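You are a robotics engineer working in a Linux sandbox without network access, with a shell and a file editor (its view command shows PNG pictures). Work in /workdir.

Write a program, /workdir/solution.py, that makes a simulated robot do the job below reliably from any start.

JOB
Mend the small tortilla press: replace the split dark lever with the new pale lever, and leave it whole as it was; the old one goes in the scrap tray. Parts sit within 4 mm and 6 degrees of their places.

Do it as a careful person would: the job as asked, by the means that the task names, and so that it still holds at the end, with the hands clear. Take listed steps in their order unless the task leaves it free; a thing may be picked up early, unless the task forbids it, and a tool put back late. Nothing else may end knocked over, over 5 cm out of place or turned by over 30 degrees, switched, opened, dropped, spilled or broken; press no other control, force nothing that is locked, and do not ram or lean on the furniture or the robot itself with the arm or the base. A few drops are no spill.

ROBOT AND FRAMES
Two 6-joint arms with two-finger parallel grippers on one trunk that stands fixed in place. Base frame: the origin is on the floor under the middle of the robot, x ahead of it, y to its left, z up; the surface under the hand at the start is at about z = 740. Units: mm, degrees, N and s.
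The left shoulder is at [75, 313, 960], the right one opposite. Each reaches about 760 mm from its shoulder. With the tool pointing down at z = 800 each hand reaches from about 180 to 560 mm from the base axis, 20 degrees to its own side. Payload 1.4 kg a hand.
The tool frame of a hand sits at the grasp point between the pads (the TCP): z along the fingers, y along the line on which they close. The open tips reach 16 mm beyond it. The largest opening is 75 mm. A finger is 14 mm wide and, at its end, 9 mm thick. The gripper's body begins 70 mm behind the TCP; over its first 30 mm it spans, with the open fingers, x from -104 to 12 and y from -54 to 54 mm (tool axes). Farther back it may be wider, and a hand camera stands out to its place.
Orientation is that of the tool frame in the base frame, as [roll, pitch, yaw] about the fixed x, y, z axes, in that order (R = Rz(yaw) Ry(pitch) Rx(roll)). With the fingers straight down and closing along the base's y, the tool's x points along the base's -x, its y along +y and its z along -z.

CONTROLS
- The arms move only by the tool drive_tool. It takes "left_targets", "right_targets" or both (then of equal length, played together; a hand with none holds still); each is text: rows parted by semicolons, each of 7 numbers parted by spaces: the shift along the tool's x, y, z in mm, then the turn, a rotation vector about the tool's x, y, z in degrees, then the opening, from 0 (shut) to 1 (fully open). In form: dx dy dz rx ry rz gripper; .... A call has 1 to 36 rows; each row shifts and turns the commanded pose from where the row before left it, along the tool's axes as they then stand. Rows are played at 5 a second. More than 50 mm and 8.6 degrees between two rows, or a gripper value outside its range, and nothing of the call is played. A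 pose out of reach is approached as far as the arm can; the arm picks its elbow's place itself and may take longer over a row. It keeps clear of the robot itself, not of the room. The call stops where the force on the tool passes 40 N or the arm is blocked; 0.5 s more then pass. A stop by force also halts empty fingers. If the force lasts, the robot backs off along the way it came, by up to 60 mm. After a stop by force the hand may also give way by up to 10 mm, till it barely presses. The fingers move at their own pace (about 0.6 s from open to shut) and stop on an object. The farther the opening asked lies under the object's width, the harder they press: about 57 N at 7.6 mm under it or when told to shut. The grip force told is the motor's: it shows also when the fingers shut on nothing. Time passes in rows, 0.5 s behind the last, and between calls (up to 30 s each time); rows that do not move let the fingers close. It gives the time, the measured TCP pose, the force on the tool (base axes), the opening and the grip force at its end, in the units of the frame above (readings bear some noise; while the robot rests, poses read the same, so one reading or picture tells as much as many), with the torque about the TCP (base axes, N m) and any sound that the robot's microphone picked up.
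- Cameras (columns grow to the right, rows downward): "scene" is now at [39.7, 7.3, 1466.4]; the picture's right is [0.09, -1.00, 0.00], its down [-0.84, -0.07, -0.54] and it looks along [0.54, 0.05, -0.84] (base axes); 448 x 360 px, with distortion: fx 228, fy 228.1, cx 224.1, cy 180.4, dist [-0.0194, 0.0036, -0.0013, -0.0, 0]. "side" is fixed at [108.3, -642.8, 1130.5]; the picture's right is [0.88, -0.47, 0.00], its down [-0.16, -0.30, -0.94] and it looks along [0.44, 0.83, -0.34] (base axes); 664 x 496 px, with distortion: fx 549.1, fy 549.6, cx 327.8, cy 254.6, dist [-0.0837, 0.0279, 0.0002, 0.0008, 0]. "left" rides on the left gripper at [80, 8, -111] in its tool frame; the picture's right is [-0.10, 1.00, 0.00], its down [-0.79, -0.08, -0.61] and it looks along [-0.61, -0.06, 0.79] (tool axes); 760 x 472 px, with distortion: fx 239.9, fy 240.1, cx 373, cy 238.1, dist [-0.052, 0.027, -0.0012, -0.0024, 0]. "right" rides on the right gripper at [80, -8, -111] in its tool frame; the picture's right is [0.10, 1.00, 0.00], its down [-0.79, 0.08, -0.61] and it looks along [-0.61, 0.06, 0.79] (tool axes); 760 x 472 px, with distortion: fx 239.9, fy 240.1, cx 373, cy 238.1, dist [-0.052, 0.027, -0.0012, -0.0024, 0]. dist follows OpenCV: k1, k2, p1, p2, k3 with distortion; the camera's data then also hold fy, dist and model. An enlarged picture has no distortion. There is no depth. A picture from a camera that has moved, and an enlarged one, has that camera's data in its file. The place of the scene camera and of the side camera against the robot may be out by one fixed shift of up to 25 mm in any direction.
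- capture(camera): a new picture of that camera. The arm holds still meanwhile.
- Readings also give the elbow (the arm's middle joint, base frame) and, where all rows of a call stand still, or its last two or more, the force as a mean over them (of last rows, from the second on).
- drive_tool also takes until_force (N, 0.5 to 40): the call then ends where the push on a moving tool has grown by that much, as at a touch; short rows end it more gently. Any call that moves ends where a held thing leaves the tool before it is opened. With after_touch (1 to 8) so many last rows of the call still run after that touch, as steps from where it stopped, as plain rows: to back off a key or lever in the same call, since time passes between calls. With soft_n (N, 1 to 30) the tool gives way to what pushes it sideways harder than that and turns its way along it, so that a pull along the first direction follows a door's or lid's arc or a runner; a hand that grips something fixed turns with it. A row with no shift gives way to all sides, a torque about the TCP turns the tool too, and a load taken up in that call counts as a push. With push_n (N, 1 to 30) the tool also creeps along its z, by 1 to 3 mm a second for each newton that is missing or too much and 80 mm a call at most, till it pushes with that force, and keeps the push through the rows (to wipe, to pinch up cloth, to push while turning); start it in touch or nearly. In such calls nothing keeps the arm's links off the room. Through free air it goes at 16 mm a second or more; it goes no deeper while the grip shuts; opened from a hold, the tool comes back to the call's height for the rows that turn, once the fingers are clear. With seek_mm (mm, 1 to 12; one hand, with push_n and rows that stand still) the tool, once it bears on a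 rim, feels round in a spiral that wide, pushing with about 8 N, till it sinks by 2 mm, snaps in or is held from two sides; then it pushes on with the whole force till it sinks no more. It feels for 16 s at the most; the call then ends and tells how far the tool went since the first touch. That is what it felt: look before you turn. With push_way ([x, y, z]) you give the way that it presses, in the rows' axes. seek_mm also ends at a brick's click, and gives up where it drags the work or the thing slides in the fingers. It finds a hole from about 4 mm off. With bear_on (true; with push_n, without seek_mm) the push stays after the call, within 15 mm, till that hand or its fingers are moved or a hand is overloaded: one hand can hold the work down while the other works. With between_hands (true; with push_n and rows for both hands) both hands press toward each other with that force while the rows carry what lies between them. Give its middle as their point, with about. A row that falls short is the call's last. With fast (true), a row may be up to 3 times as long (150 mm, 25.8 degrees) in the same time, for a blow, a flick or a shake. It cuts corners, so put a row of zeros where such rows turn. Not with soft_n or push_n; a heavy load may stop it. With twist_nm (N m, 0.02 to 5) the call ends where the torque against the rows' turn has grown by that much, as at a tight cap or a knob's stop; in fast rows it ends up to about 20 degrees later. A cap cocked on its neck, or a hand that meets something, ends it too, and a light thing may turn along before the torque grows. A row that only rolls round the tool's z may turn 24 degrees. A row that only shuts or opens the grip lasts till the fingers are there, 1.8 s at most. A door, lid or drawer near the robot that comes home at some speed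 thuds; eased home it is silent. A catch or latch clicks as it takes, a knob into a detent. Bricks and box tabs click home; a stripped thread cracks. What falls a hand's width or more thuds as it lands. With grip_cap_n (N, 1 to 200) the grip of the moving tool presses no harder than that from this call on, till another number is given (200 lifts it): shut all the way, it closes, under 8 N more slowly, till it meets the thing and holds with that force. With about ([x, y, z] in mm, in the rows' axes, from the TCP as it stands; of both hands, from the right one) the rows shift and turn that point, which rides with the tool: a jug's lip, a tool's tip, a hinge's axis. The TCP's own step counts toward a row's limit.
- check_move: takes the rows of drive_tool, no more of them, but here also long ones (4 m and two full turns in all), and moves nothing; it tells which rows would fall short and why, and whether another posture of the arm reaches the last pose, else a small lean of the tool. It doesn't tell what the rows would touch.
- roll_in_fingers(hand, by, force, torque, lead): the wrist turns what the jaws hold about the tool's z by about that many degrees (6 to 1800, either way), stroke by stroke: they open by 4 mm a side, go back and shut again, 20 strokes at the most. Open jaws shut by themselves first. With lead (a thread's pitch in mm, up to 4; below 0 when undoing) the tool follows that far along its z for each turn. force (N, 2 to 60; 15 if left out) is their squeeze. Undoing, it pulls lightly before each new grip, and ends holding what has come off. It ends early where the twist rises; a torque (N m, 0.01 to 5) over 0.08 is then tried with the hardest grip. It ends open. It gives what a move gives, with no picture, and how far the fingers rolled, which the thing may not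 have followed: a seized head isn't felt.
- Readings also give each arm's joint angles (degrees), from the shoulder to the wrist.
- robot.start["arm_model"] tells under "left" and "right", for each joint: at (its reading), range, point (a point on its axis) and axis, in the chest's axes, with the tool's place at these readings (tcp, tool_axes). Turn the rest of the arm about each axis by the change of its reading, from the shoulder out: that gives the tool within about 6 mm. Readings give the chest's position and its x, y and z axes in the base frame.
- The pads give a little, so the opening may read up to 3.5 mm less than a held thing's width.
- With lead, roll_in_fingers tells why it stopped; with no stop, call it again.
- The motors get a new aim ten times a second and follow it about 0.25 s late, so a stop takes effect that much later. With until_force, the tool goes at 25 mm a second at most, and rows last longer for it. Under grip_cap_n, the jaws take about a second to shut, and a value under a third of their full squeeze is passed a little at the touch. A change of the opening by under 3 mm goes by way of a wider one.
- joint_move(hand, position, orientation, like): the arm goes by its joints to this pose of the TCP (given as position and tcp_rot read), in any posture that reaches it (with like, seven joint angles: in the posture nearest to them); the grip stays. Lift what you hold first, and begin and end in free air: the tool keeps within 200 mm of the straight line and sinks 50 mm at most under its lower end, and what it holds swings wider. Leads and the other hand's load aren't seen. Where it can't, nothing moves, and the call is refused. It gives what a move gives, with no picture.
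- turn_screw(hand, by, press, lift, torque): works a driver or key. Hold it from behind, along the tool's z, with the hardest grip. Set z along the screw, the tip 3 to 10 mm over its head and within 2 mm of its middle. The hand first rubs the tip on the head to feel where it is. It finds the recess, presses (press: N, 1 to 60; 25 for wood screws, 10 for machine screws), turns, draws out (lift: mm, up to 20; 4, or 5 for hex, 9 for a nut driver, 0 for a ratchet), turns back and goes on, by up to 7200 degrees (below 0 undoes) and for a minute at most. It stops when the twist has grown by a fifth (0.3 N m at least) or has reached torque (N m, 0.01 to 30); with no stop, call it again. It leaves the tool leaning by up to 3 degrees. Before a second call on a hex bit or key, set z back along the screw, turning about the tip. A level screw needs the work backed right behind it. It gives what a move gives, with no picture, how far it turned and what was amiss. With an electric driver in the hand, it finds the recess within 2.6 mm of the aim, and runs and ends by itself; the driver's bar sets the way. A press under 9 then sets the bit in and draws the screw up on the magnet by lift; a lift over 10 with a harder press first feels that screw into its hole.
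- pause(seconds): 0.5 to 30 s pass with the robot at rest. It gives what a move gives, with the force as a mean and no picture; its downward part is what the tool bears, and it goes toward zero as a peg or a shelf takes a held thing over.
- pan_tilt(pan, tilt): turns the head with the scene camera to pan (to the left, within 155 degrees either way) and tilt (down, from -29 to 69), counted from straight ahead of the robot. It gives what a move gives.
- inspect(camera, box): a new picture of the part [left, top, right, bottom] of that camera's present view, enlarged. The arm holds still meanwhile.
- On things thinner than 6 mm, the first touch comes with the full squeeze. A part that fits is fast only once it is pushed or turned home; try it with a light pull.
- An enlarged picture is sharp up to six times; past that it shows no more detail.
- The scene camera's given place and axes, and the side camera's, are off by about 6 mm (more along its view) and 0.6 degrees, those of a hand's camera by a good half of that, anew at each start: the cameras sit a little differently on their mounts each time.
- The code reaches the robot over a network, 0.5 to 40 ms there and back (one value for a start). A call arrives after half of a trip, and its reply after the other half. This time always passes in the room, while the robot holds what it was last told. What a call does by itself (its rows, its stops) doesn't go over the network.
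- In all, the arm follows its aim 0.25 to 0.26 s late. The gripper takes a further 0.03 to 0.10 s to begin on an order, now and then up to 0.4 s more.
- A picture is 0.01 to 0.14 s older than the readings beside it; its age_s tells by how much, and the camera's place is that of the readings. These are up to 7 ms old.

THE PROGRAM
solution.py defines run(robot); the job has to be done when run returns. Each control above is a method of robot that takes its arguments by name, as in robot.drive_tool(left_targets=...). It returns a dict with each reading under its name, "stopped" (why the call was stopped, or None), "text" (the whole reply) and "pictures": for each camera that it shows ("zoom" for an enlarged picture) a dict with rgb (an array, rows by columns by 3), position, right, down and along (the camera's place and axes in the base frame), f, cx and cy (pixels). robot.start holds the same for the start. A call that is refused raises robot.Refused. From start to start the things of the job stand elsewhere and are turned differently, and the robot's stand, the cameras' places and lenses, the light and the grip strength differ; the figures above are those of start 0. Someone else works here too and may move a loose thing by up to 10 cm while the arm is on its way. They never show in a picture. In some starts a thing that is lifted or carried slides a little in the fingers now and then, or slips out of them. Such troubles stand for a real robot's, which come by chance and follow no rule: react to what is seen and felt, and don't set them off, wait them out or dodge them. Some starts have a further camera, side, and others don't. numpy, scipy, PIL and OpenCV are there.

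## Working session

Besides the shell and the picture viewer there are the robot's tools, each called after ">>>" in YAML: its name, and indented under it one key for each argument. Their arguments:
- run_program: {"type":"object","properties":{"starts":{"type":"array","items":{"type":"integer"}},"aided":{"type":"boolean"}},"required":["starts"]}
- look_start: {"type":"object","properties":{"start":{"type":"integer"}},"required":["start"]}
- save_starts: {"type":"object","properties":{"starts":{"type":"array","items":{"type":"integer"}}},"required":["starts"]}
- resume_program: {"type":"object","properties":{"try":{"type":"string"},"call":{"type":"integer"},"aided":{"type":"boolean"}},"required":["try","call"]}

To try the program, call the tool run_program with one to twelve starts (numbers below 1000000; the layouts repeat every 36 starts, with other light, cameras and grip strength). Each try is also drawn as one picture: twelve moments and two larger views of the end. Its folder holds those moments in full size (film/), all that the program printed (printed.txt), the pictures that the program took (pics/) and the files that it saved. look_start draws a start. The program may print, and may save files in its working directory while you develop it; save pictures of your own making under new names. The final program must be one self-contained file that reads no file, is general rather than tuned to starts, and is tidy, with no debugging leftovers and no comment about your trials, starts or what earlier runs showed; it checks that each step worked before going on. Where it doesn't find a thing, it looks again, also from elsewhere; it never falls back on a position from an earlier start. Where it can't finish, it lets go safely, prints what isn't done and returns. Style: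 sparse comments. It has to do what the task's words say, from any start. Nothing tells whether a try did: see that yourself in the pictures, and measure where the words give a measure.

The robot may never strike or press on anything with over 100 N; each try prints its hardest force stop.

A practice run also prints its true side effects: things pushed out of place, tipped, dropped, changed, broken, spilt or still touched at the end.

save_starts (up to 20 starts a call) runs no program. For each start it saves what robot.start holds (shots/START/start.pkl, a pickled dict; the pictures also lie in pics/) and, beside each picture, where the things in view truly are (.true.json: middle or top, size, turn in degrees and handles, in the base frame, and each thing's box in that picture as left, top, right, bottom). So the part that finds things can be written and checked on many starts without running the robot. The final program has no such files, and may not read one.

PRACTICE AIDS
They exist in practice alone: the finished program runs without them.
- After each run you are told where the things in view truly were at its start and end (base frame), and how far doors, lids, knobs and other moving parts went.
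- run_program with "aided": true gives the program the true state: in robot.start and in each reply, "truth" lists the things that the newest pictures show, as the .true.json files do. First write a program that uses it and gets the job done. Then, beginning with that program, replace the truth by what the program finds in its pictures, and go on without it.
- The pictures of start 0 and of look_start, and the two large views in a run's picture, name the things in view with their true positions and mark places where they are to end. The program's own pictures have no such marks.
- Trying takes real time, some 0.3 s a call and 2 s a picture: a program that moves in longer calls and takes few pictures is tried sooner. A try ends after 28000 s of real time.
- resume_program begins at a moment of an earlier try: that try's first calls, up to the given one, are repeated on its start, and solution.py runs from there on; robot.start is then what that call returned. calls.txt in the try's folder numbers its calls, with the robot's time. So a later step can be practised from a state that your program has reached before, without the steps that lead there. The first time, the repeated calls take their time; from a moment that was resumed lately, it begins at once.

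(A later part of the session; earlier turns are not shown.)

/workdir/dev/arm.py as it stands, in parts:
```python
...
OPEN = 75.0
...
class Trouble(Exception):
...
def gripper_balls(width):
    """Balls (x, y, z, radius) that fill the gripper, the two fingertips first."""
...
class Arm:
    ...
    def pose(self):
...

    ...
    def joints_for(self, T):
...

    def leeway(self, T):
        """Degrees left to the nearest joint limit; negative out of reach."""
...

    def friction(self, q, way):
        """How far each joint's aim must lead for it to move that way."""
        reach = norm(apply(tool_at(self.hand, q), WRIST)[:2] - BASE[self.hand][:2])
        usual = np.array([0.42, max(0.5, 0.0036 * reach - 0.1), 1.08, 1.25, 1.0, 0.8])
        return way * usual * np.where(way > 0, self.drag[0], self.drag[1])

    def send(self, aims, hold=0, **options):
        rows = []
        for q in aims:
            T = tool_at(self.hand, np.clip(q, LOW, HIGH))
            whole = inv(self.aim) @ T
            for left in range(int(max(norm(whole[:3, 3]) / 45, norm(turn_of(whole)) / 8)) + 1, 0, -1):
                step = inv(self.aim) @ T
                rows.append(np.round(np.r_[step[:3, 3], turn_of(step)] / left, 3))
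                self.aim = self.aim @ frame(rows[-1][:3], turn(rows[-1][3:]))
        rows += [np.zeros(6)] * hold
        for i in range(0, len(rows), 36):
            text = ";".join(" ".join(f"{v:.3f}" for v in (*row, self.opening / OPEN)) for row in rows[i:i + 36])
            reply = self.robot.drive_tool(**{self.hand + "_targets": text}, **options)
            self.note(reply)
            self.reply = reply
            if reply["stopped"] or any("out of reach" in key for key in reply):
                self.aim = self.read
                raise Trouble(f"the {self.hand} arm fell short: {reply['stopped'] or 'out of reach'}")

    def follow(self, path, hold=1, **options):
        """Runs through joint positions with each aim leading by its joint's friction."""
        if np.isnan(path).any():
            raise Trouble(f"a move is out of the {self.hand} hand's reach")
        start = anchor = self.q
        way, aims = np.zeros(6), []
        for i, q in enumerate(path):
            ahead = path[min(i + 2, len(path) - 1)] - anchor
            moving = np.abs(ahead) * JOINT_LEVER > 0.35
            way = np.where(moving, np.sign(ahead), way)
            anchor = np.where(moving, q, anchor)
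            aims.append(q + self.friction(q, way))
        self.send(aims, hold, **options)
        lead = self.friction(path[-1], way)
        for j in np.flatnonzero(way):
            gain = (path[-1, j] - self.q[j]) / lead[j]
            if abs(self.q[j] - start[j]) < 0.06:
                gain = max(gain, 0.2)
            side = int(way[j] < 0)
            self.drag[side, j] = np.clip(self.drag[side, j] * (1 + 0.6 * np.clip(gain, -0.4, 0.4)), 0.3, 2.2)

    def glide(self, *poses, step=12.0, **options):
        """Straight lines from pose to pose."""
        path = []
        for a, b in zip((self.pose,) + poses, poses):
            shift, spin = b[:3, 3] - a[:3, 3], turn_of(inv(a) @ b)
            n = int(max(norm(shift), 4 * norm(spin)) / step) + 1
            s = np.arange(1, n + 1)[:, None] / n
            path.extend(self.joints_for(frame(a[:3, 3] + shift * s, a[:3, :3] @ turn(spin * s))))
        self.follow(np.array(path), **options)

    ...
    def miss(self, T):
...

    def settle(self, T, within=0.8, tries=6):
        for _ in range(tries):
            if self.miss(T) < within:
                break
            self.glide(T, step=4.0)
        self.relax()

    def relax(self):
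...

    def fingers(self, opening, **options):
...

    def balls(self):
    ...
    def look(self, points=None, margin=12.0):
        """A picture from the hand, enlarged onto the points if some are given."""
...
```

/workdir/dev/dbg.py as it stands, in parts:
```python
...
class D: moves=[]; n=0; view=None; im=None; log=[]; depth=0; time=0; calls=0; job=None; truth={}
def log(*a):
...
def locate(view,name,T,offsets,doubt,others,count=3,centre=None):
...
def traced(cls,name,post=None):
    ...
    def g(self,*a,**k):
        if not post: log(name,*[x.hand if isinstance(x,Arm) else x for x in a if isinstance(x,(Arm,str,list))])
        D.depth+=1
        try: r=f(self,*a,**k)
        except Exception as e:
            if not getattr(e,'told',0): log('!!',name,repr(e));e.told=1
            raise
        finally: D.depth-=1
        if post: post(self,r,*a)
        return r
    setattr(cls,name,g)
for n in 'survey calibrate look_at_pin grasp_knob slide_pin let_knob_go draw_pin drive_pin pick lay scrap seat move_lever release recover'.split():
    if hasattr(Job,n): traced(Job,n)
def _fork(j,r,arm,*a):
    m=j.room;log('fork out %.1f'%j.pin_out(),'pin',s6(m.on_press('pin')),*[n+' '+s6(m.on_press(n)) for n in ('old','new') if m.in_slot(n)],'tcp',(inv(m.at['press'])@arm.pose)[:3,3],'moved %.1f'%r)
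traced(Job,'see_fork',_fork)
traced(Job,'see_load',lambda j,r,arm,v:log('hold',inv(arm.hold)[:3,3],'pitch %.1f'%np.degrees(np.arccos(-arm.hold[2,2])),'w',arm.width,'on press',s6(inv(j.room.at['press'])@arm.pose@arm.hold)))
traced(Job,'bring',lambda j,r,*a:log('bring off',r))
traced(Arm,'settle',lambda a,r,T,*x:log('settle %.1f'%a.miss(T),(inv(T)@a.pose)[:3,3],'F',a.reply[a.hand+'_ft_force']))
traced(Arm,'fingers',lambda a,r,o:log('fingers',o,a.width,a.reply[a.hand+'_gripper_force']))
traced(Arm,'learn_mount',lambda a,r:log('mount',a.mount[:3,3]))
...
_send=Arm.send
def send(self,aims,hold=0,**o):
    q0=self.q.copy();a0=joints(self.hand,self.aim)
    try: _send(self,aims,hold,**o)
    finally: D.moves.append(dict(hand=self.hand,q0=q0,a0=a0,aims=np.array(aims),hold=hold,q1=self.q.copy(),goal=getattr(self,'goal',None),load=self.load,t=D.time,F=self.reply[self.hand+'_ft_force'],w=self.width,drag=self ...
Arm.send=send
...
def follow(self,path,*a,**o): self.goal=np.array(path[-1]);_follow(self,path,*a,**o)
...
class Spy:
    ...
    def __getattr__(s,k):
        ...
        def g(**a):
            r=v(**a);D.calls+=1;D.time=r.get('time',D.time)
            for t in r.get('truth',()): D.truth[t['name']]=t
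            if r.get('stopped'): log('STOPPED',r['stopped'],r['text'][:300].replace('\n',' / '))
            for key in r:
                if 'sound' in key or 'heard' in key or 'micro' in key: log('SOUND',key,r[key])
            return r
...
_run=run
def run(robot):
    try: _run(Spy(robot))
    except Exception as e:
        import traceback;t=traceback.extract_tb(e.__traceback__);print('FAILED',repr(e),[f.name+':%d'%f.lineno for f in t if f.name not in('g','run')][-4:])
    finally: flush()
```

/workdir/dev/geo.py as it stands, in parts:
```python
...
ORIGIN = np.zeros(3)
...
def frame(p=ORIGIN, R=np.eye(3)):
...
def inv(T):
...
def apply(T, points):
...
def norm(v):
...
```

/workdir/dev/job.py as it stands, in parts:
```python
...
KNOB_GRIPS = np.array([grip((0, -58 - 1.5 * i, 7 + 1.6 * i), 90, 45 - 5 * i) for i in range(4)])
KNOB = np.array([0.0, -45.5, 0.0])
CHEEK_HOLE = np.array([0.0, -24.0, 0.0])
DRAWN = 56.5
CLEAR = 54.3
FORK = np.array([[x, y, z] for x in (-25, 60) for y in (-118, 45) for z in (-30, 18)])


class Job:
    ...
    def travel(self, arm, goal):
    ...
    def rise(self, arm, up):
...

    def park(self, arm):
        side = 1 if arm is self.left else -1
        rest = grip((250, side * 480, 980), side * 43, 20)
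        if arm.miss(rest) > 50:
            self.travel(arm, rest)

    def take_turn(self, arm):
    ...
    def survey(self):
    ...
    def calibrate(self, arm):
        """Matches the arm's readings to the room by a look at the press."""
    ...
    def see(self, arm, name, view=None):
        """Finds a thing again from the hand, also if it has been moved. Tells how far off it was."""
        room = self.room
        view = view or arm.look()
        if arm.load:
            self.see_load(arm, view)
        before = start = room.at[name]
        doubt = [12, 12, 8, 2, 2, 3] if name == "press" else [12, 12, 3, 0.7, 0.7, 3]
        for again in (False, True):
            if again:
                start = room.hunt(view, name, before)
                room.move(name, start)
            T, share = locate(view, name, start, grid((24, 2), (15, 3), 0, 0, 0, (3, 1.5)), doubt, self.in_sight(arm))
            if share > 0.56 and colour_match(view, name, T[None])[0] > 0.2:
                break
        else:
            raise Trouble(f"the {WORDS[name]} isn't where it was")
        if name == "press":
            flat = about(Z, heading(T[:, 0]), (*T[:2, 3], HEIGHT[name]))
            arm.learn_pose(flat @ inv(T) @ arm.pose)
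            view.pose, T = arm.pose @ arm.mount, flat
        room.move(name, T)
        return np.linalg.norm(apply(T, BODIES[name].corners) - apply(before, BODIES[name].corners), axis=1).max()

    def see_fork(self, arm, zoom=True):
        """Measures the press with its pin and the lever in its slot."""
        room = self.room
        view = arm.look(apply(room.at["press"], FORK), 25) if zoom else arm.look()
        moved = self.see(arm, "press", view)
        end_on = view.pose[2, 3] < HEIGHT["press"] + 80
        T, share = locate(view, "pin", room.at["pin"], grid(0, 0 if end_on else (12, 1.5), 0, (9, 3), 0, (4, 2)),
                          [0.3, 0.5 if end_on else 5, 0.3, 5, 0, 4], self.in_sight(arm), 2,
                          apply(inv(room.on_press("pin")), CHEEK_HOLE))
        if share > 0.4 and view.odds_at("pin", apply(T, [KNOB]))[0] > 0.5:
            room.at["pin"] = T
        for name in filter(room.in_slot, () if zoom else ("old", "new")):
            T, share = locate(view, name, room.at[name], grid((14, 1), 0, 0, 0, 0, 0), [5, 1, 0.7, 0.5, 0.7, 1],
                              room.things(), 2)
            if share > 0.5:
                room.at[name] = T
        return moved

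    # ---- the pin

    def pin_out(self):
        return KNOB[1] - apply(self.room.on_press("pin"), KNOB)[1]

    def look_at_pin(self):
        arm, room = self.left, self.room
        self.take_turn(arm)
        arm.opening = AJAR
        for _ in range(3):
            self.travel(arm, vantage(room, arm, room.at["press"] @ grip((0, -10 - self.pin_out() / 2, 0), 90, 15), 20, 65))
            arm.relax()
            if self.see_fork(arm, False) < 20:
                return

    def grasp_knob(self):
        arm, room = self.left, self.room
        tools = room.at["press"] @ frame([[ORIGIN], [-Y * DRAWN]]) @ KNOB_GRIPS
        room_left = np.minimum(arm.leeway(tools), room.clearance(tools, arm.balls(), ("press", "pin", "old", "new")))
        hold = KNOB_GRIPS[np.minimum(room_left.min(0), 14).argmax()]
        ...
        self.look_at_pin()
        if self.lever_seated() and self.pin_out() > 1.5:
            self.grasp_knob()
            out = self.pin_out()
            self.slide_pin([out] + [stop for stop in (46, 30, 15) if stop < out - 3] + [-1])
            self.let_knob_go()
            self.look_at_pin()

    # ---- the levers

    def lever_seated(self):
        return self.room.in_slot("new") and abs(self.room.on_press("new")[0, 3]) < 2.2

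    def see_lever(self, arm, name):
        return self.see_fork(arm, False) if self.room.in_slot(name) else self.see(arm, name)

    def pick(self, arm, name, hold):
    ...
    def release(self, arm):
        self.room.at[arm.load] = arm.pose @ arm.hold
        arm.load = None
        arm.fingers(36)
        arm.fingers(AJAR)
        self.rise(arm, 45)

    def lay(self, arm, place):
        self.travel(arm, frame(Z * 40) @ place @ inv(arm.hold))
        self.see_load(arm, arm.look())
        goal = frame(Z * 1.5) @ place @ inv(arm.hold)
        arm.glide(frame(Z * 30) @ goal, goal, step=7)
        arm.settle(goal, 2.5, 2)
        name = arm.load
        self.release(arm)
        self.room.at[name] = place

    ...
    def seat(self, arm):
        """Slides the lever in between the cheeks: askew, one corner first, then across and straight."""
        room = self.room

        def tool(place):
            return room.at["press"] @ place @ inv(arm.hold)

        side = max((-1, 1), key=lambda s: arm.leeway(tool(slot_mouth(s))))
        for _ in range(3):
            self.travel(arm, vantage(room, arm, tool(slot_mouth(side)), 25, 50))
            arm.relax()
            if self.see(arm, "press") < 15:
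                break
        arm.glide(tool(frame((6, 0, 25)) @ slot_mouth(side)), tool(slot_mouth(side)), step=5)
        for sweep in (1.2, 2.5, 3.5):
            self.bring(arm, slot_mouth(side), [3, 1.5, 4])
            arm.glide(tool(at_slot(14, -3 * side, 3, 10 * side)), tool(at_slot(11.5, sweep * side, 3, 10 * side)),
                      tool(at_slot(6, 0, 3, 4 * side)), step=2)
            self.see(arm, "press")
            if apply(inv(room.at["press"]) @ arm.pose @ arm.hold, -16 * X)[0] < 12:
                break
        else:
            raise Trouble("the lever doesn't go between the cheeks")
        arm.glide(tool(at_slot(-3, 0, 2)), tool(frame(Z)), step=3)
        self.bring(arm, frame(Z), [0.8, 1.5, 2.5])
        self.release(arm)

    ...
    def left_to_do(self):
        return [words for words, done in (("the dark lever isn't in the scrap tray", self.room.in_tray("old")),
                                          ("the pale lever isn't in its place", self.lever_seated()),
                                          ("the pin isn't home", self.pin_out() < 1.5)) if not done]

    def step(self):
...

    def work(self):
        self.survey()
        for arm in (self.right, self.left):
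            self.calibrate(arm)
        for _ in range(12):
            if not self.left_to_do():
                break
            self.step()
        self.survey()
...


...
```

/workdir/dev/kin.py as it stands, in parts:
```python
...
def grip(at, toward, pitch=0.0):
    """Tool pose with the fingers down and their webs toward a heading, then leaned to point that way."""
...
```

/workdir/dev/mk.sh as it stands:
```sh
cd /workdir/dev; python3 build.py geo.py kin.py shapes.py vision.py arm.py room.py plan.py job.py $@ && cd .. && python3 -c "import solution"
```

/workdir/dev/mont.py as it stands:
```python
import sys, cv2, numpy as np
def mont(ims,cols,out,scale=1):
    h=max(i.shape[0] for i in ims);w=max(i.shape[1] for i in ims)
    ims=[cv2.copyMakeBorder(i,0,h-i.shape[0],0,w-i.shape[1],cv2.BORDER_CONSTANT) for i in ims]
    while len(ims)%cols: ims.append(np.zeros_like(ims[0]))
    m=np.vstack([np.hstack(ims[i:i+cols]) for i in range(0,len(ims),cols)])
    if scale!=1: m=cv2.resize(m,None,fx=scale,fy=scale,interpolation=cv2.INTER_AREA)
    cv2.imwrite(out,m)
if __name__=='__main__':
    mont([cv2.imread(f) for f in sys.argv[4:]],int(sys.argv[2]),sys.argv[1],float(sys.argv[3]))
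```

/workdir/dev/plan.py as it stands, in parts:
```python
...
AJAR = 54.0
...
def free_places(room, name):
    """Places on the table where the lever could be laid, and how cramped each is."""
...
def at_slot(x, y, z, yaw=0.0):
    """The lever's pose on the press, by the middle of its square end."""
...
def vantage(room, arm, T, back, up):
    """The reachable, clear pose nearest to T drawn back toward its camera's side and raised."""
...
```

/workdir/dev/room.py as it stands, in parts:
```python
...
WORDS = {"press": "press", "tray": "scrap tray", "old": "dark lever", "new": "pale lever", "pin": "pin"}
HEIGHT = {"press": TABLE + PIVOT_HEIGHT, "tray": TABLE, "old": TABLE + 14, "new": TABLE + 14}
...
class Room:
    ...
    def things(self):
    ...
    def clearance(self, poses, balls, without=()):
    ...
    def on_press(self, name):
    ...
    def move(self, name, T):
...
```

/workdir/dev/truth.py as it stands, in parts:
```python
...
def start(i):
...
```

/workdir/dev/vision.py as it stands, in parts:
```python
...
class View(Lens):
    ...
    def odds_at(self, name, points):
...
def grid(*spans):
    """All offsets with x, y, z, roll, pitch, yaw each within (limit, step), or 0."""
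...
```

View /tmp/m.png

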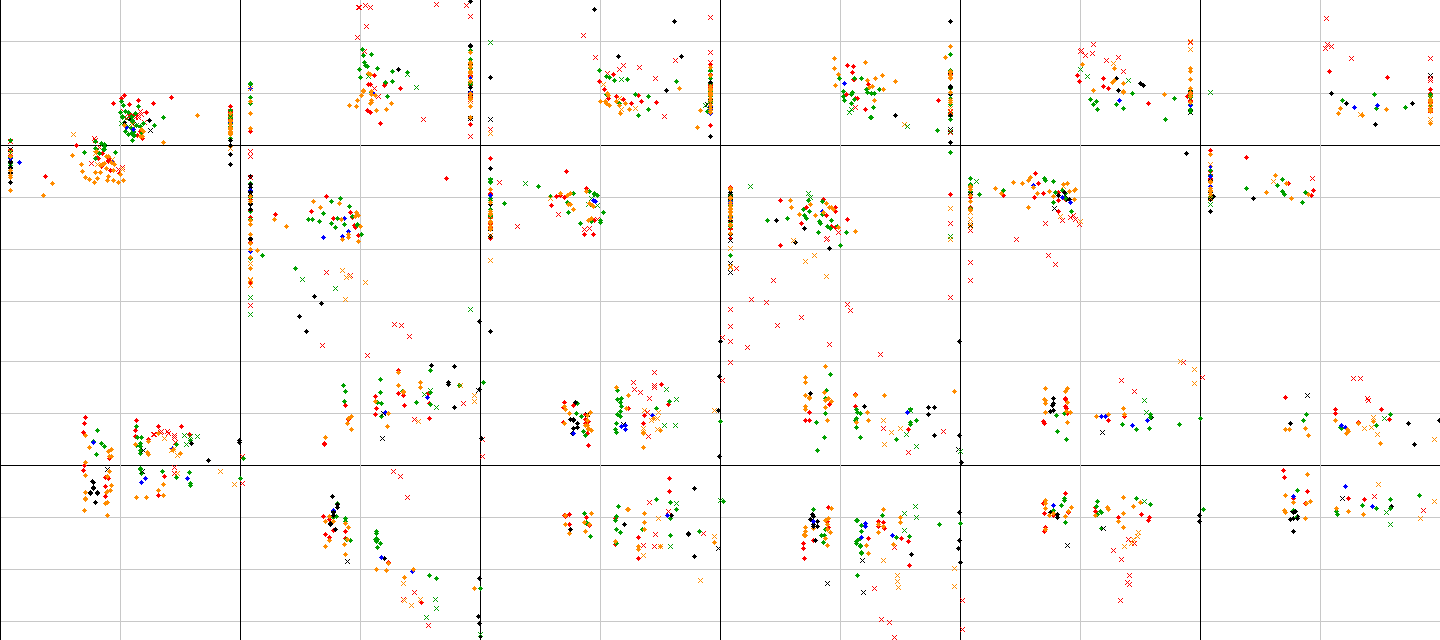

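```bash
cd /workdir/dev; python3 - <<'E'
s=open('arm.py').read()
old=s[s.index("        usual = np.array([0.42"):s.index("    def send(")]
s=s.replace(old,'''        usual = np.array([[0.45, 0.0035 * reach, 0.95, 1.0, 1.05, 0.8],
                          [0.45, max(0.8, 0.0072 * reach - 0.75), 1.1, 1.35, 0.95, 0.75]]) * self.drag
        return way * np.where(way > 0, usual[0], usual[1])

''')
s=s.replace("            self.reply = reply\n","")
s=s.replace("    def follow(self, path, hold=1, **options):","    def follow(self, path, hold=1, touching=False):")
s=s.replace("        self.send(aims, hold, **options)\n        lead","        self.send(aims, hold)\n        lead")
s=s.replace('''        for j in np.flatnonzero(way):
            gain = (path[-1, j] - self.q[j]) / lead[j]
            if abs(self.q[j] - start[j]) < 0.06:
                gain = max(gain, 0.2)
            side = int(way[j] < 0)
            self.drag[side, j] = np.clip(self.drag[side, j] * (1 + 0.6 * np.clip(gain, -0.4, 0.4)), 0.3, 2.2)
''','''        for j in np.flatnonzero(way * (not touching)):
            gain, side = np.clip((path[-1, j] - self.q[j]) / lead[j], -0.3, 0.3), int(way[j] < 0)
            self.drag[side, j] = np.clip(self.drag[side, j] * (1 + 0.4 * gain), 0.5, 1.7)
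''')
s=s.replace("        start = anchor = self.q\n        way, aims = np.zeros(6), []","        anchor, way, aims = self.q, np.zeros(6), []")
s=s.replace("    def glide(self, *poses, step=12.0, **options):","    def glide(self, *poses, step=12.0, touching=False):")
s=s.replace("self.follow(np.array(path), **options)","self.follow(np.array(path), touching=touching)")
s=s.replace('''    def settle(self, T, within=0.8, tries=6):''','''    def settle(self, T, within=1.0, tries=5, touching=False):''')
s=s.replace("            self.glide(T, step=4.0)","            self.glide(T, step=4.0, touching=touching)")
open('arm.py','w').write(s)

s=open('job.py').read()
old=s[s.index("        room.move(name, T)\n        return np.linalg.norm(apply(T"):s.index("    # ---- the levers")]
new='''        room.move(name, T)
        marks = [ORIGIN, X * 100]
        return np.linalg.norm(apply(T, marks) - apply(before, marks), axis=1).max()

    def see_pin(self, arm, view, end_on):
        room = self.room
        T, share = locate(view, "pin", room.at["pin"], grid(0, 0 if end_on else (12, 1.5), 0, (9, 3), 0, (4, 2)),
                          [0.3, 0.5 if end_on else 5, 0.3, 5, 0, 4], room.things(), 2,
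                          apply(inv(room.on_press("pin")), CHEEK_HOLE))
        if share < 0.5 or view.odds_at("pin", apply(T, [KNOB]))[0] < 0.5:
            raise Trouble("the pin isn't to be seen in its hole")
        room.at["pin"] = T

    def see_slot(self, arm, view):
        """Measures the press and the lever in its slot."""
        room = self.room
        moved = self.see(arm, "press", view)
        for name in filter(room.in_slot, ("old", "new")):
            T, share = locate(view, name, room.at[name], grid((14, 1), 0, 0, 0, 0, 0), [5, 1, 0.7, 0.5, 0.7, 1],
                              room.things(), 2)
            if share < 0.5:
                raise Trouble(f"the {WORDS[name]} isn't between the cheeks")
            room.at[name] = T
        return moved

    def see_fork(self, arm):
        view = arm.look(apply(self.room.at["press"], FORK), 25)
        return self.see(arm, "press", view), view

    # ---- the pin

    def pin_out(self):
        return KNOB[1] - apply(self.room.on_press("pin"), KNOB)[1]

    def look_at_pin(self):
        arm, room = self.left, self.room
        self.take_turn(arm)
        arm.opening = AJAR
        for _ in range(3):
            above = vantage(room, arm, room.at["press"] @ grip((0, -10 - self.pin_out() / 2, 0), 90, 15), 20, 65)
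            if arm.miss(above) > 12:
                self.travel(arm, above)
                arm.relax()
            view = arm.look()
            if self.see_slot(arm, view) < 20:
                break
        self.see_pin(arm, view, False)

    def grasp_knob(self):
        arm, room = self.left, self.room
        tools = room.at["press"] @ frame([[ORIGIN], [-Y * DRAWN]]) @ KNOB_GRIPS
        room_left = np.minimum(arm.leeway(tools), room.clearance(tools, arm.balls(), ("press", "pin", "old", "new")))
        hold = KNOB_GRIPS[np.minimum(room_left.min(0), 14).argmax()]
        self.travel(arm, frame(Z * 30) @ room.at["pin"] @ hold)
        arm.relax()
        if self.see(arm, "press") > 15:
            raise Trouble("the press was moved")
        arm.glide(room.at["pin"] @ hold, step=6)
        for _ in range(3):
            for _ in range(3):
                arm.settle(room.at["pin"] @ hold, tries=4)
                self.see_pin(arm, self.see_fork(arm)[1], True)
                if arm.miss(room.at["pin"] @ hold) < 1.7:
                    break
            arm.fingers(0, grip_cap_n=22)
            if 20 < arm.width < 26:
                return hold
            hold = frame((0, -1.5, 1.5) if arm.width > 26 else (0, 2, -1.5)) @ hold
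            arm.fingers(AJAR)
        raise Trouble("the fingers missed the pin's knob")

    def slide_pin(self, stops):
        """Takes the knob and moves it along the hole, stop by stop, watching that the press stays put."""
        arm, room = self.left, self.room
        lean = self.grasp_knob()[:3, :3]
        knob = apply(inv(arm.pose) @ room.at["pin"], KNOB) * [1, 0, 1]
        for out in stops:
            for _ in range(3):
                goal = room.at["press"] @ frame(KNOB - [0, out, 0.3], lean) @ frame(-knob)
                arm.glide(goal, step=2.5, touching=True)
                arm.settle(goal, 1.5, 1, touching=True)
                moved, _ = self.see_fork(arm)
                off = apply(inv(room.at["press"]) @ arm.pose, knob) - KNOB
                room.at["pin"] = room.at["press"] @ frame(Y * off[1])
                if moved > 5:
                    raise Trouble("the pin sticks")
                if abs(off[1] + out) < (1.5 if out == stops[-1] else 4) and norm(off[::2]) < 2.5:
                    break
            else:
                raise Trouble("the pin sticks")
        self.let_go(arm)
        self.look_at_pin()

    def draw_pin(self):
        self.look_at_pin()
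        if self.pin_out() < CLEAR:
            self.slide_pin([out for out in (14, 28, 43) if out > self.pin_out() + 5] + [DRAWN])

    def drive_pin(self):
        self.look_at_pin()
        out = self.pin_out()
        if self.lever_seated() and out > HOME:
            self.slide_pin([out] + [stop for stop in (46, 31, 19, 8) if stop < out - 3] + [-0.5])

'''
s=s.replace(old,new)
s=s.replace("return self.see_fork(arm, False) if","return self.see_slot(arm, arm.look()) if")
s=s.replace("CLEAR = 54.3\n","CLEAR = 54.3\nHOME = 2.0\n").replace("self.pin_out() < 1.5","self.pin_out() <= HOME")
s=s.replace('''        arm.fingers(36)
        arm.fingers(AJAR)
        self.rise(arm, 45)
''','''        self.let_go(arm)
''')
s=s.replace('''    def park(self, arm):''','''    def let_go(self, arm):
        if arm.opening < arm.width:
            arm.fingers(min(arm.width + 10, OPEN))
        arm.fingers(AJAR)
        self.rise(arm, 40)

    def park(self, arm):''')
s=s.replace("arm.settle(goal, 2.5, 2)","arm.settle(goal, 2.5, 1, touching=True)")
s=s.replace("tool(at_slot(6, 0, 3, 4 * side)), step=2)","tool(at_slot(6, 0, 3, 4 * side)), step=2, touching=True)")
s=s.replace("tool(frame(Z)), step=3)","tool(frame(Z)), step=3, touching=True)")
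old=s[s.index("    def work(self):"):s.index("def run(robot)")]
new='''    def recover(self):
        """Empties the hands without dropping anything."""
        room = self.room
        for arm in self.arms:
            arm.relax()
            if arm.load and not 22 < arm.width < 32:
                arm.load = None
            if arm.load:
                self.rise(arm, 50)
                places, cramped = free_places(room, arm.load)
                tools = places @ inv(arm.hold)
                gap = room.clearance(tools, gripper_balls(AJAR), ("table",))
                cost = (cramped + np.maximum(16 - gap, 0) + np.maximum(15 - arm.leeway(tools), 0)
                        + np.abs(np.nan_to_num(arm.joints_for(tools)) - arm.q).max(1) / 30)
                self.lay(arm, places[cost.argmin()])
            elif arm.pose[2, 3] < HEIGHT["press"] + 60:
                self.let_go(arm)

    def work(self):
        setbacks, unsure = 0, True
        for _ in range(40):
            try:
                if unsure:
                    self.recover()
                    self.survey()
                    for arm in (self.right, self.left):
                        if arm not in self.calibrated:
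                            self.calibrate(arm)
                    if not self.left_to_do():
                        return
                self.step()
                unsure = not self.left_to_do()
            except Trouble as trouble:
                setbacks, unsure = setbacks + 1, True
                if setbacks > 3:
                    raise


'''
s=s.replace(old,new)
open('job.py','w').write(s)

s=open('dbg.py').read()
s=s.replace("a.reply[a.hand+'_ft_force']","D.reply[a.hand+'_ft_force']").replace("a.reply[a.hand+'_gripper_force']","D.reply[a.hand+'_gripper_force']").replace("F=self.reply[self.hand+'_ft_force'],","")
s=s.replace("D.time=r.get('time',D.time)","D.time=r.get('time',D.time)\n            if 'left_position' in r: D.reply=r")
s=s.replace("traced(Job,'see_fork',_fork)","traced(Job,'see_pin',_fork)\ntraced(Job,'see_fork',lambda j,r,arm:log('tcp',(inv(j.room.at['press'])@arm.pose)[:3,3],'moved %.1f'%r[0]))")
s=s.replace(",'tcp',(inv(m.at['press'])@arm.pose)[:3,3],'moved %.1f'%r)\n",")\n")
s=s.replace("let_knob_go","let_go")
s=s.replace("log('!!',name,repr(e));","log('!!',name,repr(e));print('t%d'%D.time,name,e);")
open('dbg.py','w').write(s)
E
sh mk.sh dbg.py
```

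```text
(no output)
```

>>> run_program:
  starts: [1,2,3,4,5,7]
  aided: true

```text
start 1: the program ran to its end; ended at 358 s after 198 calls; force stops 0; side effects: mend lever old is still touched; picture: runs/016_start1/film.png
truly, at the start (base frame, mm): small tortilla press middle [545.0, 127.0, 798.0], turned -54.0 degrees; new pale lever middle [547.0, -87.0, 754.0], turned -2.0 degrees; red-knobbed pivot pin middle [467.0, 218.0, 838.0], turned -54.0 degrees; split dark lever middle [554.0, 114.0, 838.0], turned -54.0 degrees; mend tray top [512.0, -200.0, 744.0], turned -90.0 degrees; scrap tray middle [512.0, -200.0, 757.0], turned -90.0 degrees; small tortilla press lid middle [538.0, 132.0, 797.0], turned to -0.0 degrees (shut 0.0, open 105.0)
truly, at the end (base frame, mm): small tortilla press middle [545.0, 127.0, 798.0], turned -54.0 degrees; new pale lever middle [547.0, -87.0, 754.0], turned -2.0 degrees; red-knobbed pivot pin middle [420.0, 183.0, 833.0], turned -52.0 degrees; split dark lever middle [420.0, -213.0, 836.0], turned 180.0 degrees; mend tray top [512.0, -200.0, 744.0], turned -90.0 degrees; scrap tray middle [512.0, -200.0, 757.0], turned -90.0 degrees; small tortilla press lid middle [538.0, 132.0, 797.0], turned to -0.0 degrees (shut 0.0, open 105.0)
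truly, parts that move: small tortilla press lid turns from 0 (shut) to 105 (open) degrees: -0 at the start, -0 to -0 on the way, -0 at the end
t189 pick the dark lever isn't where it was
t239 scrap the scrap tray isn't to be seen
t300 scrap the scrap tray isn't where it was
t358 scrap the scrap tray isn't where it was
FAILED Trouble("the scrap tray isn't where it was") ['step:1180', 'move_lever:1162', 'scrap:1114', 'see:953']

start 2: the program ran to its end; ended at 273 s after 133 calls; force stops 0; side effects: none; picture: runs/016_start2/film.png
truly, at the start (base frame, mm): small tortilla press middle [336.0, 95.0, 798.0], turned -125.0 degrees; new pale lever middle [329.0, -152.0, 754.0], turned -4.0 degrees; red-knobbed pivot pin middle [398.0, 198.0, 838.0], turned -125.0 degrees; split dark lever middle [327.0, 83.0, 838.0], turned -125.0 degrees; mend tray top [362.0, -250.0, 744.0], turned -90.0 degrees; small tortilla press lid middle [339.0, 103.0, 797.0], turned to -0.0 degrees (shut 0.0, open 105.0); scrap tray middle [362.0, -250.0, 757.0], turned -90.0 degrees; leaflet middle [655.0, 66.0, 873.0], turned -88.0 degrees
truly, at the end (base frame, mm): small tortilla press middle [336.0, 95.0, 798.0], turned -125.0 degrees; new pale lever middle [329.0, -152.0, 754.0], turned -4.0 degrees; red-knobbed pivot pin middle [352.0, 231.0, 834.0], turned -126.0 degrees; split dark lever middle [322.0, -251.0, 773.0], turned -180.0 degrees; mend tray top [362.0, -250.0, 744.0], turned -90.0 degrees; scrap tray middle [362.0, -250.0, 757.0], turned -90.0 degrees; small tortilla press lid middle [339.0, 103.0, 797.0], turned to -0.0 degrees (shut 0.0, open 105.0); leaflet middle [655.0, 66.0, 873.0], turned -88.0 degrees
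truly, parts that move: small tortilla press lid turns from 0 (shut) to 105 (open) degrees: -0 at the start, -0 to -0 on the way, -0 at the end
t145 pick the pale lever isn't where it was
t216 pick the pale lever isn't where it was
t244 pick the pale lever isn't where it was
t272 pick the pale lever isn't where it was
FAILED Trouble("the pale lever isn't where it was") ['move_lever:1158', 'pick:1076', 'see_lever:1068', 'see:953']

start 3: the program ran to its end; ended at 465 s after 305 calls; force stops 0; side effects: none; picture: runs/016_start3/film.png
truly, at the start (base frame, mm): small tortilla press middle [461.0, 181.0, 798.0], turned -111.0 degrees; new pale lever middle [457.0, -48.0, 754.0], turned 3.0 degrees; red-knobbed pivot pin middle [496.0, 296.0, 838.0], turned -111.0 degrees; split dark lever middle [455.0, 167.0, 838.0], turned -111.0 degrees; mend tray top [462.0, -150.0, 744.0], turned -90.0 degrees; small tortilla press lid middle [462.0, 190.0, 797.0], turned to -0.0 degrees (shut 0.0, open 105.0); scrap tray middle [462.0, -150.0, 757.0], turned -90.0 degrees
truly, at the end (base frame, mm): small tortilla press middle [461.0, 182.0, 798.0], turned -111.0 degrees; new pale lever middle [455.0, 167.0, 838.0], turned -111.0 degrees; red-knobbed pivot pin middle [432.0, 326.0, 772.0], turned -112.0 degrees; split dark lever middle [461.0, -153.0, 758.0], turned 179.0 degrees; mend tray top [462.0, -150.0, 744.0], turned -90.0 degrees; small tortilla press lid middle [462.0, 190.0, 797.0], turned to -0.0 degrees (shut 0.0, open 105.0); leaflet middle [817.0, 158.0, 873.0], turned -93.0 degrees
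truly, parts that move: small tortilla press lid turns from 0 (shut) to 105 (open) degrees: -0 at the start, -0 to -0 on the way, -0 at the end
t277 see_pin the pin isn't to be seen in its hole
t372 see_pin the pin isn't to be seen in its hole
t452 see_pin the pin isn't to be seen in its hole
t465 see_pin the pin isn't to be seen in its hole
FAILED Trouble("the pin isn't to be seen in its hole") ['step:1176', 'drive_pin:1057', 'look_at_pin:1004', 'see_pin:968']

start 4: the program ran to its end; ended at 362 s after 219 calls; force stops 0; side effects: none; picture: runs/016_start4/film.png
truly, at the start (base frame, mm): small tortilla press middle [450.0, 128.0, 798.0], turned -93.0 degrees; new pale lever middle [344.0, -94.0, 754.0], turned 6.0 degrees; red-knobbed pivot pin middle [448.0, 249.0, 838.0], turned -93.0 degrees; split dark lever middle [450.0, 113.0, 838.0], turned -93.0 degrees; mend tray top [362.0, -250.0, 744.0], turned -90.0 degrees; scrap tray middle [362.0, -250.0, 757.0], turned -90.0 degrees; small tortilla press lid middle [449.0, 136.0, 797.0], turned to -0.0 degrees (shut 0.0, open 105.0)
truly, at the end (base frame, mm): small tortilla press middle [450.0, 128.0, 798.0], turned -93.0 degrees; new pale lever middle [450.0, 112.0, 838.0], turned -93.0 degrees; red-knobbed pivot pin middle [351.0, 254.0, 757.0], turned -91.0 degrees; split dark lever middle [347.0, -251.0, 758.0], turned 180.0 degrees; mend tray top [362.0, -250.0, 744.0], turned -90.0 degrees; small tortilla press lid middle [449.0, 136.0, 797.0], turned to -0.0 degrees (shut 0.0, open 105.0); scrap tray middle [362.0, -250.0, 757.0], turned -90.0 degrees; leaflet middle [708.0, 41.0, 873.0], turned -91.0 degrees
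truly, parts that move: small tortilla press lid turns from 0 (shut) to 105 (open) degrees: -0 at the start, -0 to -0 on the way, -0 at the end
t83 slide_pin the pin sticks
t331 see_pin the pin isn't to be seen in its hole
t347 see_pin the pin isn't to be seen in its hole
t361 see_pin the pin isn't to be seen in its hole
FAILED Trouble("the pin isn't to be seen in its hole") ['step:1176', 'drive_pin:1057', 'look_at_pin:1004', 'see_pin:968']

start 5: the program ran to its end; ended at 455 s after 298 calls; force stops 0; side effects: none; picture: runs/016_start5/film.png
truly, at the start (base frame, mm): small tortilla press middle [525.0, 35.0, 798.0], turned -64.0 degrees; new pale lever middle [562.0, -180.0, 754.0], turned -4.0 degrees; red-knobbed pivot pin middle [465.0, 140.0, 838.0], turned -64.0 degrees; split dark lever middle [531.0, 21.0, 838.0], turned -64.0 degrees; mend tray top [562.0, -300.0, 744.0], turned -90.0 degrees; small tortilla press lid middle [519.0, 42.0, 797.0], turned to -0.0 degrees (shut 0.0, open 105.0); scrap tray middle [562.0, -300.0, 757.0], turned -90.0 degrees
truly, at the end (base frame, mm): small tortilla press middle [525.0, 35.0, 798.0], turned -65.0 degrees; new pale lever middle [530.0, 21.0, 838.0], turned -65.0 degrees; red-knobbed pivot pin middle [464.0, 140.0, 838.0], turned -64.0 degrees; split dark lever middle [560.0, -301.0, 758.0], turned -180.0 degrees; mend tray top [562.0, -300.0, 744.0], turned -90.0 degrees; scrap tray middle [562.0, -300.0, 757.0], turned -90.0 degrees
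truly, parts that move: small tortilla press lid turns from 0 (shut) to 105 (open) degrees: -0 at the start, -0 to -0 on the way, -0 at the end
t288 seat the lever doesn't go between the cheeks

start 7: the program ran to its end; ended at 371 s after 238 calls; force stops 0; side effects: none; picture: runs/016_start7/film.png
truly, at the start (base frame, mm): small tortilla press middle [397.0, 5.0, 798.0], turned -104.0 degrees; new pale lever middle [446.0, -202.0, 754.0], turned 4.0 degrees; red-knobbed pivot pin middle [418.0, 123.0, 838.0], turned -104.0 degrees; split dark lever middle [393.0, -10.0, 838.0], turned -104.0 degrees; mend tray top [412.0, -300.0, 744.0], turned -90.0 degrees; small tortilla press lid middle [397.0, 13.0, 797.0], turned to -0.0 degrees (shut 0.0, open 105.0); scrap tray middle [412.0, -300.0, 757.0], turned -90.0 degrees
truly, at the end (base frame, mm): small tortilla press middle [397.0, 5.0, 798.0], turned -104.0 degrees; new pale lever middle [394.0, -13.0, 838.0], turned -104.0 degrees; red-knobbed pivot pin middle [249.0, 167.0, 749.0], turned -106.0 degrees; split dark lever middle [403.0, -299.0, 758.0], turned 180.0 degrees; mend tray top [412.0, -300.0, 744.0], turned -90.0 degrees; small tortilla press lid middle [397.0, 13.0, 797.0], turned to -0.0 degrees (shut 0.0, open 105.0); scrap tray middle [412.0, -300.0, 757.0], turned -90.0 degrees; leaflet middle [736.0, -111.0, 873.0], turned -95.0 degrees
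truly, parts that move: small tortilla press lid turns from 0 (shut) to 105 (open) degrees: -0 at the start, -0 to -0 on the way, -0 at the end
t128 slide_pin the pin sticks
t337 see_pin the pin isn't to be seen in its hole
t353 see_pin the pin isn't to be seen in its hole
t371 see_pin the pin isn't to be seen in its hole
FAILED Trouble("the pin isn't to be seen in its hole") ['step:1176', 'drive_pin:1057', 'look_at_pin:1004', 'see_pin:968']
```

```bash
cd /workdir/runs; for s in 3 4 7; do echo == $s; grep -E "fork out|slide_pin|drive_pin|draw_pin|!!|^.{9} *(seat|pick)| tcp |fingers 0" 016_start$s/log.txt | awk '/!! see_pin/{print;exit}{print}' | sed -E 's/np.float64\(([0-9]+)[0-9.]*\)/\1/; s/ +/ /g' | cut -c1-110 | tail -42; done
```

```text
== 3
 54 25 tcp [ -0.1 -58.9 9.4] moved 0.9
 54 25 fork out 1.2 pin -0.1 -1.2 -0.6 -1.3 0.0 0.3 old 0.2 0.1 -0.1 0.0 -0.1 0.0
 56 28 tcp [ 1.9 -58.6 6.5] moved 1.5
 56 28 fork out 1.2 pin -0.2 -1.2 -0.4 -0.8 0.0 0.3 old 0.2 0.1 -0.1 0.0 -0.1 0.0
 59 31 tcp [ 1. -59. 6.9] moved 0.1
 59 31 fork out 1.2 pin -0.1 -1.2 -0.4 -0.7 0.0 0.2 old 0.2 0.1 -0.1 0.0 -0.1 0.0
 63 32 fingers 0 23.1 17.2
 67 36 tcp [ 0.3 -71.7 5.8] moved 1.3
 70 39 tcp [ 0.6 -85.3 6.1] moved 1.0
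 74 42 tcp [ 0.3 -100.6 5.7] moved 0.1
 78 46 tcp [ -0.1 -112.9 5.1] moved 0.5
 81 50 tcp [ -0.1 -113. 5. ] moved 0.2
 90 56 fork out 53.5 pin 0.1 -53.6 -2.5 4.7 -0.0 0.2 old 1.0 0.0 -0.1 0.0 -0.1 0.1
 90 56 draw_pin
 90 57 fork out 53.0 pin 0.2 -53.2 -2.9 5.4 -0.0 0.3 old 1.1 0.0 -0.1 0.0 -0.1 0.1
 90 57 slide_pin [56.5]
 101 63 tcp [ 0.9 -112. -1.5] moved 0.5
 101 63 fork out 53.2 pin 0.0 -53.3 -2.5 4.5 0.0 -0.0 old 1.1 0.0 -0.1 0.0 -0.1 0.1
 106 69 tcp [ -0.4 -111.4 0.1] moved 0.5
 106 69 fork out 53.3 pin 0.0 -53.4 -2.4 4.4 0.0 -0.1 old 1.1 0.0 -0.1 0.0 -0.1 0.1
 110 70 fingers 0 22.9 17.9
 114 73 tcp [ -0.5 -114.2 6.2] moved 0.7
 123 79 fork out 57.6 pin -0.0 -58.0 -4.1 7.4 0.0 -0.1 old 1.4 0.0 -0.0 -0.0 -0.1 0.1
 123 79 pick right old
 150 94 fingers 0 27.3 58.5
 173 106 pick left new
 195 116 fingers 0 27.3 58.5
 198 118 seat left
 230 136 drive_pin
 235 139 fork out 53.4 pin 0.6 -54.7 -7.3 13.5 -0.1 0.9 new 2.5 -1.6 1.1 -0.1 -0.0 0.1
 235 139 draw_pin
 235 140 fork out 53.0 pin 0.6 -54.4 -7.7 14.3 -0.1 0.9 new 2.6 -1.7 1.2 -0.1 0.0 0.1
 235 140 slide_pin [56.5]
 250 150 tcp [ 0.3 -113.4 -15.4] moved 0.8
 250 150 fork out 54.7 pin 0.1 -55.2 -4.2 7.8 -0.2 0.1 new 2.6 -1.7 1.2 -0.1 0.0 0.1
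 256 156 tcp [ -3.9 -114.6 -4.2] moved 2.0
 256 156 fork out 54.9 pin -0.0 -55.2 -3.8 7.1 -0.2 -0.2 new 2.6 -1.7 1.2 -0.1 0.0 0.1
 260 161 tcp [ -0.3 -114.6 -4.5] moved 0.9
 260 161 fork out 54.8 pin 0.3 -55.2 -3.9 7.3 -0.2 0.5 new 2.6 -1.7 1.2 -0.1 0.0 0.1
 264 162 fingers 0 22.7 17.3
 268 165 tcp [ -0.8 -115.3 5.9] moved 0.6
 278 171 !! see_pin Trouble("the pin isn't to be seen in its hole")
== 4
 50 20 draw_pin
 56 23 fork out 0.2 pin -0.2 -0.2 -0.1 -0.3 -0.0 0.5 old 0.2 0.1 -0.1 0.0 -0.1 -0.0
 56 23 slide_pin [14, 28, 43, 56.5]
 65 30 tcp [ 0.6 -57.6 6.7] moved 0.7
 65 30 fork out 0.2 pin -0.2 -0.2 0.1 0.2 0.0 0.4 old 0.2 0.1 -0.1 0.0 -0.1 -0.0
 69 31 fingers 0 22.8 19.4
 72 35 tcp [ -0. -70.2 6. ] moved 0.4
 77 39 tcp [ -0.3 -83.7 5.8] moved 0.5
 80 42 tcp [ 1.2 -96. 5.6] moved 3.6
 83 46 tcp [ 1.1 -94.8 5.8] moved 5.2
 83 46 !! slide_pin Trouble('the pin sticks')
 95 53 draw_pin
 104 56 fork out 45.4 pin 0.0 -45.6 -1.2 5.0 -0.0 0.1 old 0.2 0.4 0.2 0.0 0.1 -0.1
 104 56 slide_pin [56.5]
 114 63 tcp [ -0.3 -103.5 1.2] moved 1.3
 114 63 fork out 45.6 pin -0.1 -45.7 -1.0 4.4 0.0 -0.2 old 0.2 0.4 0.2 0.0 0.1 -0.1
 117 64 fingers 0 23.1 18.9
 121 68 tcp [ 0.1 -109.8 6.6] moved 2.2
 123 71 tcp [ 0.5 -111.5 6.2] moved 1.7
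 126 74 tcp [ 0.4 -112.8 6.4] moved 0.4
 135 80 fork out 61.1 pin -0.1 -61.8 -5.4 10.2 0.0 -0.1 old 0.3 0.3 -0.2 0.0 -0.1 -0.0
 135 80 pick right old
 160 92 fingers 0 27.2 54.7
 183 104 pick left new
 206 115 fingers 0 27.5 55.1
 208 117 seat left
 251 146 drive_pin
 256 149 fork out 61.2 pin -0.9 -62.5 -7.6 13.2 0.1 -1.3 new 6.0 -1.1 1.3 -0.0 -0.0 0.2
 256 149 pick left new
 272 160 fingers 0 27.2 55.1
 275 162 seat left
 326 202 drive_pin
 332 205 !! see_pin Trouble("the pin isn't to be seen in its hole")
== 7
 42 16 draw_pin
 53 19 fork out 1.4 pin -0.2 -1.6 -2.2 -5.3 0.0 0.5 old 1.2 0.0 -0.1 0.0 -0.1 0.1
 53 19 slide_pin [14, 28, 43, 56.5]
 60 25 tcp [ 0.3 -61.4 13.9] moved 0.7
 60 25 fork out 1.5 pin 0.2 -1.6 -1.2 -2.9 -0.0 -0.6 old 1.2 0.0 -0.1 0.0 -0.1 0.1
 64 29 tcp [ -0.5 -62.4 10.9] moved 1.1
 64 29 fork out 1.5 pin 0.4 -1.5 -1.1 -2.5 -0.0 -1.0 old 1.2 0.0 -0.1 0.0 -0.1 0.1
 68 30 fingers 0 22.7 18.1
 72 34 tcp [ 0.1 -71.4 9.8] moved 0.4
 75 38 tcp [ -0.1 -72.1 10.1] moved 0.2
 80 42 tcp [ 0.1 -86.4 9.5] moved 0.9
 84 46 tcp [ -0.6 -103.6 9.1] moved 1.4
 88 50 tcp [ -0.6 -116.7 7.4] moved 0.5
 97 56 fork out 53.3 pin 0.1 -53.6 -3.4 5.8 -0.0 0.1 old 0.1 -0.2 -0.5 0.0 -0.3 0.1
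 97 56 draw_pin
 97 57 fork out 53.3 pin 0.1 -53.6 -3.4 5.7 -0.0 0.1 old -0.1 -0.1 -0.6 0.0 -0.4 0.1
 97 57 slide_pin [56.5]
 106 63 tcp [ -1. -114. 0.3] moved 1.1
 106 63 fork out 53.6 pin 0.0 -53.7 -2.7 4.2 -0.0 -0.0 old -0.1 -0.1 -0.6 0.0 -0.4 0.1
 112 69 tcp [ -1.6 -115.6 1.6] moved 0.9
 112 69 fork out 53.6 pin -0.0 -53.7 -2.7 4.3 -0.0 -0.0 old -0.1 -0.1 -0.6 0.0 -0.4 0.1
 114 72 tcp [ -0.8 -115.4 2.6] moved 0.3
 114 72 fork out 52.7 pin 0.6 -53.3 -5.5 9.7 -0.0 1.2 old -0.1 -0.1 -0.6 0.0 -0.4 0.1
 118 73 fingers 0 22.8 17.3
 122 77 tcp [ -1.2 -122.1 12.8] moved 1.8
 126 81 tcp [ -0.8 -121.1 13.6] moved 1.5
 129 85 tcp [ -0.8 -120.8 13.8] moved 1.1
 129 85 !! slide_pin Trouble('the pin sticks')
 142 92 pick right old
 165 106 fingers 0 27.3 59.7
 185 118 pick right new
 204 132 fingers 0 27.2 60.0
 219 142 pick left new
 249 158 fingers 0 27.3 60.4
 251 160 seat left
 332 221 drive_pin
 337 224 !! see_pin Trouble("the pin isn't to be seen in its hole")
```

```bash
cd /workdir/runs; grep -E "^ +(69|72|77|80|83|104|135) .*#" 016_start4/log.txt | cut -c1-100;  grep -E "^ +(123|235) .*#" 016_start3/log.txt | cut -c1-100; python3 ../dev/mont.py /tmp/m.png 2 1 016_start4/d009.jpg 016_start4/d010.jpg 016_start4/d011.jpg 016_start4/d013.jpg
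```

```text
   72  35       #8 press q0.78 c0.54 d -0.1 -0.3 0.3 -0.1 -0.0 -0.0
   77  39       #9 press q0.77 c0.51 d 0.5 -0.1 0.1 -0.0 0.0 -0.0
   80  42       #10 press q0.58 c0.55 d -0.7 -3.3 0.9 0.3 -1.1 -0.1
   83  46       #11 press q0.63 c0.58 d -1.2 -5.0 -0.5 0.1 -0.1 0.2
  104  56     #13 press q0.76 c0.63 d -1.0 1.0 -1.4 0.0 1.3 -0.7
  104  56     #13 old q0.86 c0.73 d -0.1 0.3 0.4 -0.0 0.2 -0.1
  104  56       #13 pin q0.90 c0.52 d 0.0 -8.3 -1.2 5.0 -0.0 0.1
  135  80       #19 press q0.74 c0.64 d 1.0 1.4 -1.7 -0.3 1.1 -0.6
  135  80       #19 old q0.87 c0.67 d 0.2 -0.1 -0.4 -0.0 -0.2 0.1
  135  80         #19 pin q0.68 c0.43 d -0.1 -6.5 -5.4 10.2 0.0 -0.1
  123  79       #20 press q0.74 c0.67 d 0.9 -0.7 -1.5 -0.1 -0.1 0.3
  123  79       #20 old q0.86 c0.73 d 0.3 -0.0 0.0 -0.0 0.0 0.0
  123  79         #20 pin q0.83 c0.47 d -0.0 -1.5 -4.1 7.4 0.0 -0.1
  235 139     #33 press q0.76 c0.69 d -2.7 0.1 -0.5 0.1 0.8 0.4
  235 139     #33 new q0.87 c0.61 d 3.0 -0.5 0.0 -0.0 0.1 -0.0
  235 139       #33 pin q0.83 c0.46 d 0.6 2.9 -3.7 6.1 -0.1 1.0
  235 140     #34 press q0.75 c0.69 d 0.1 -0.0 0.1 0.0 0.0 0.0
  235 140     #34 new q0.87 c0.54 d 0.1 -0.2 0.1 0.0 0.0 0.0
  235 140       #34 pin q0.84 c0.46 d 0.0 0.1 -0.4 0.8 -0.0 0.0
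```

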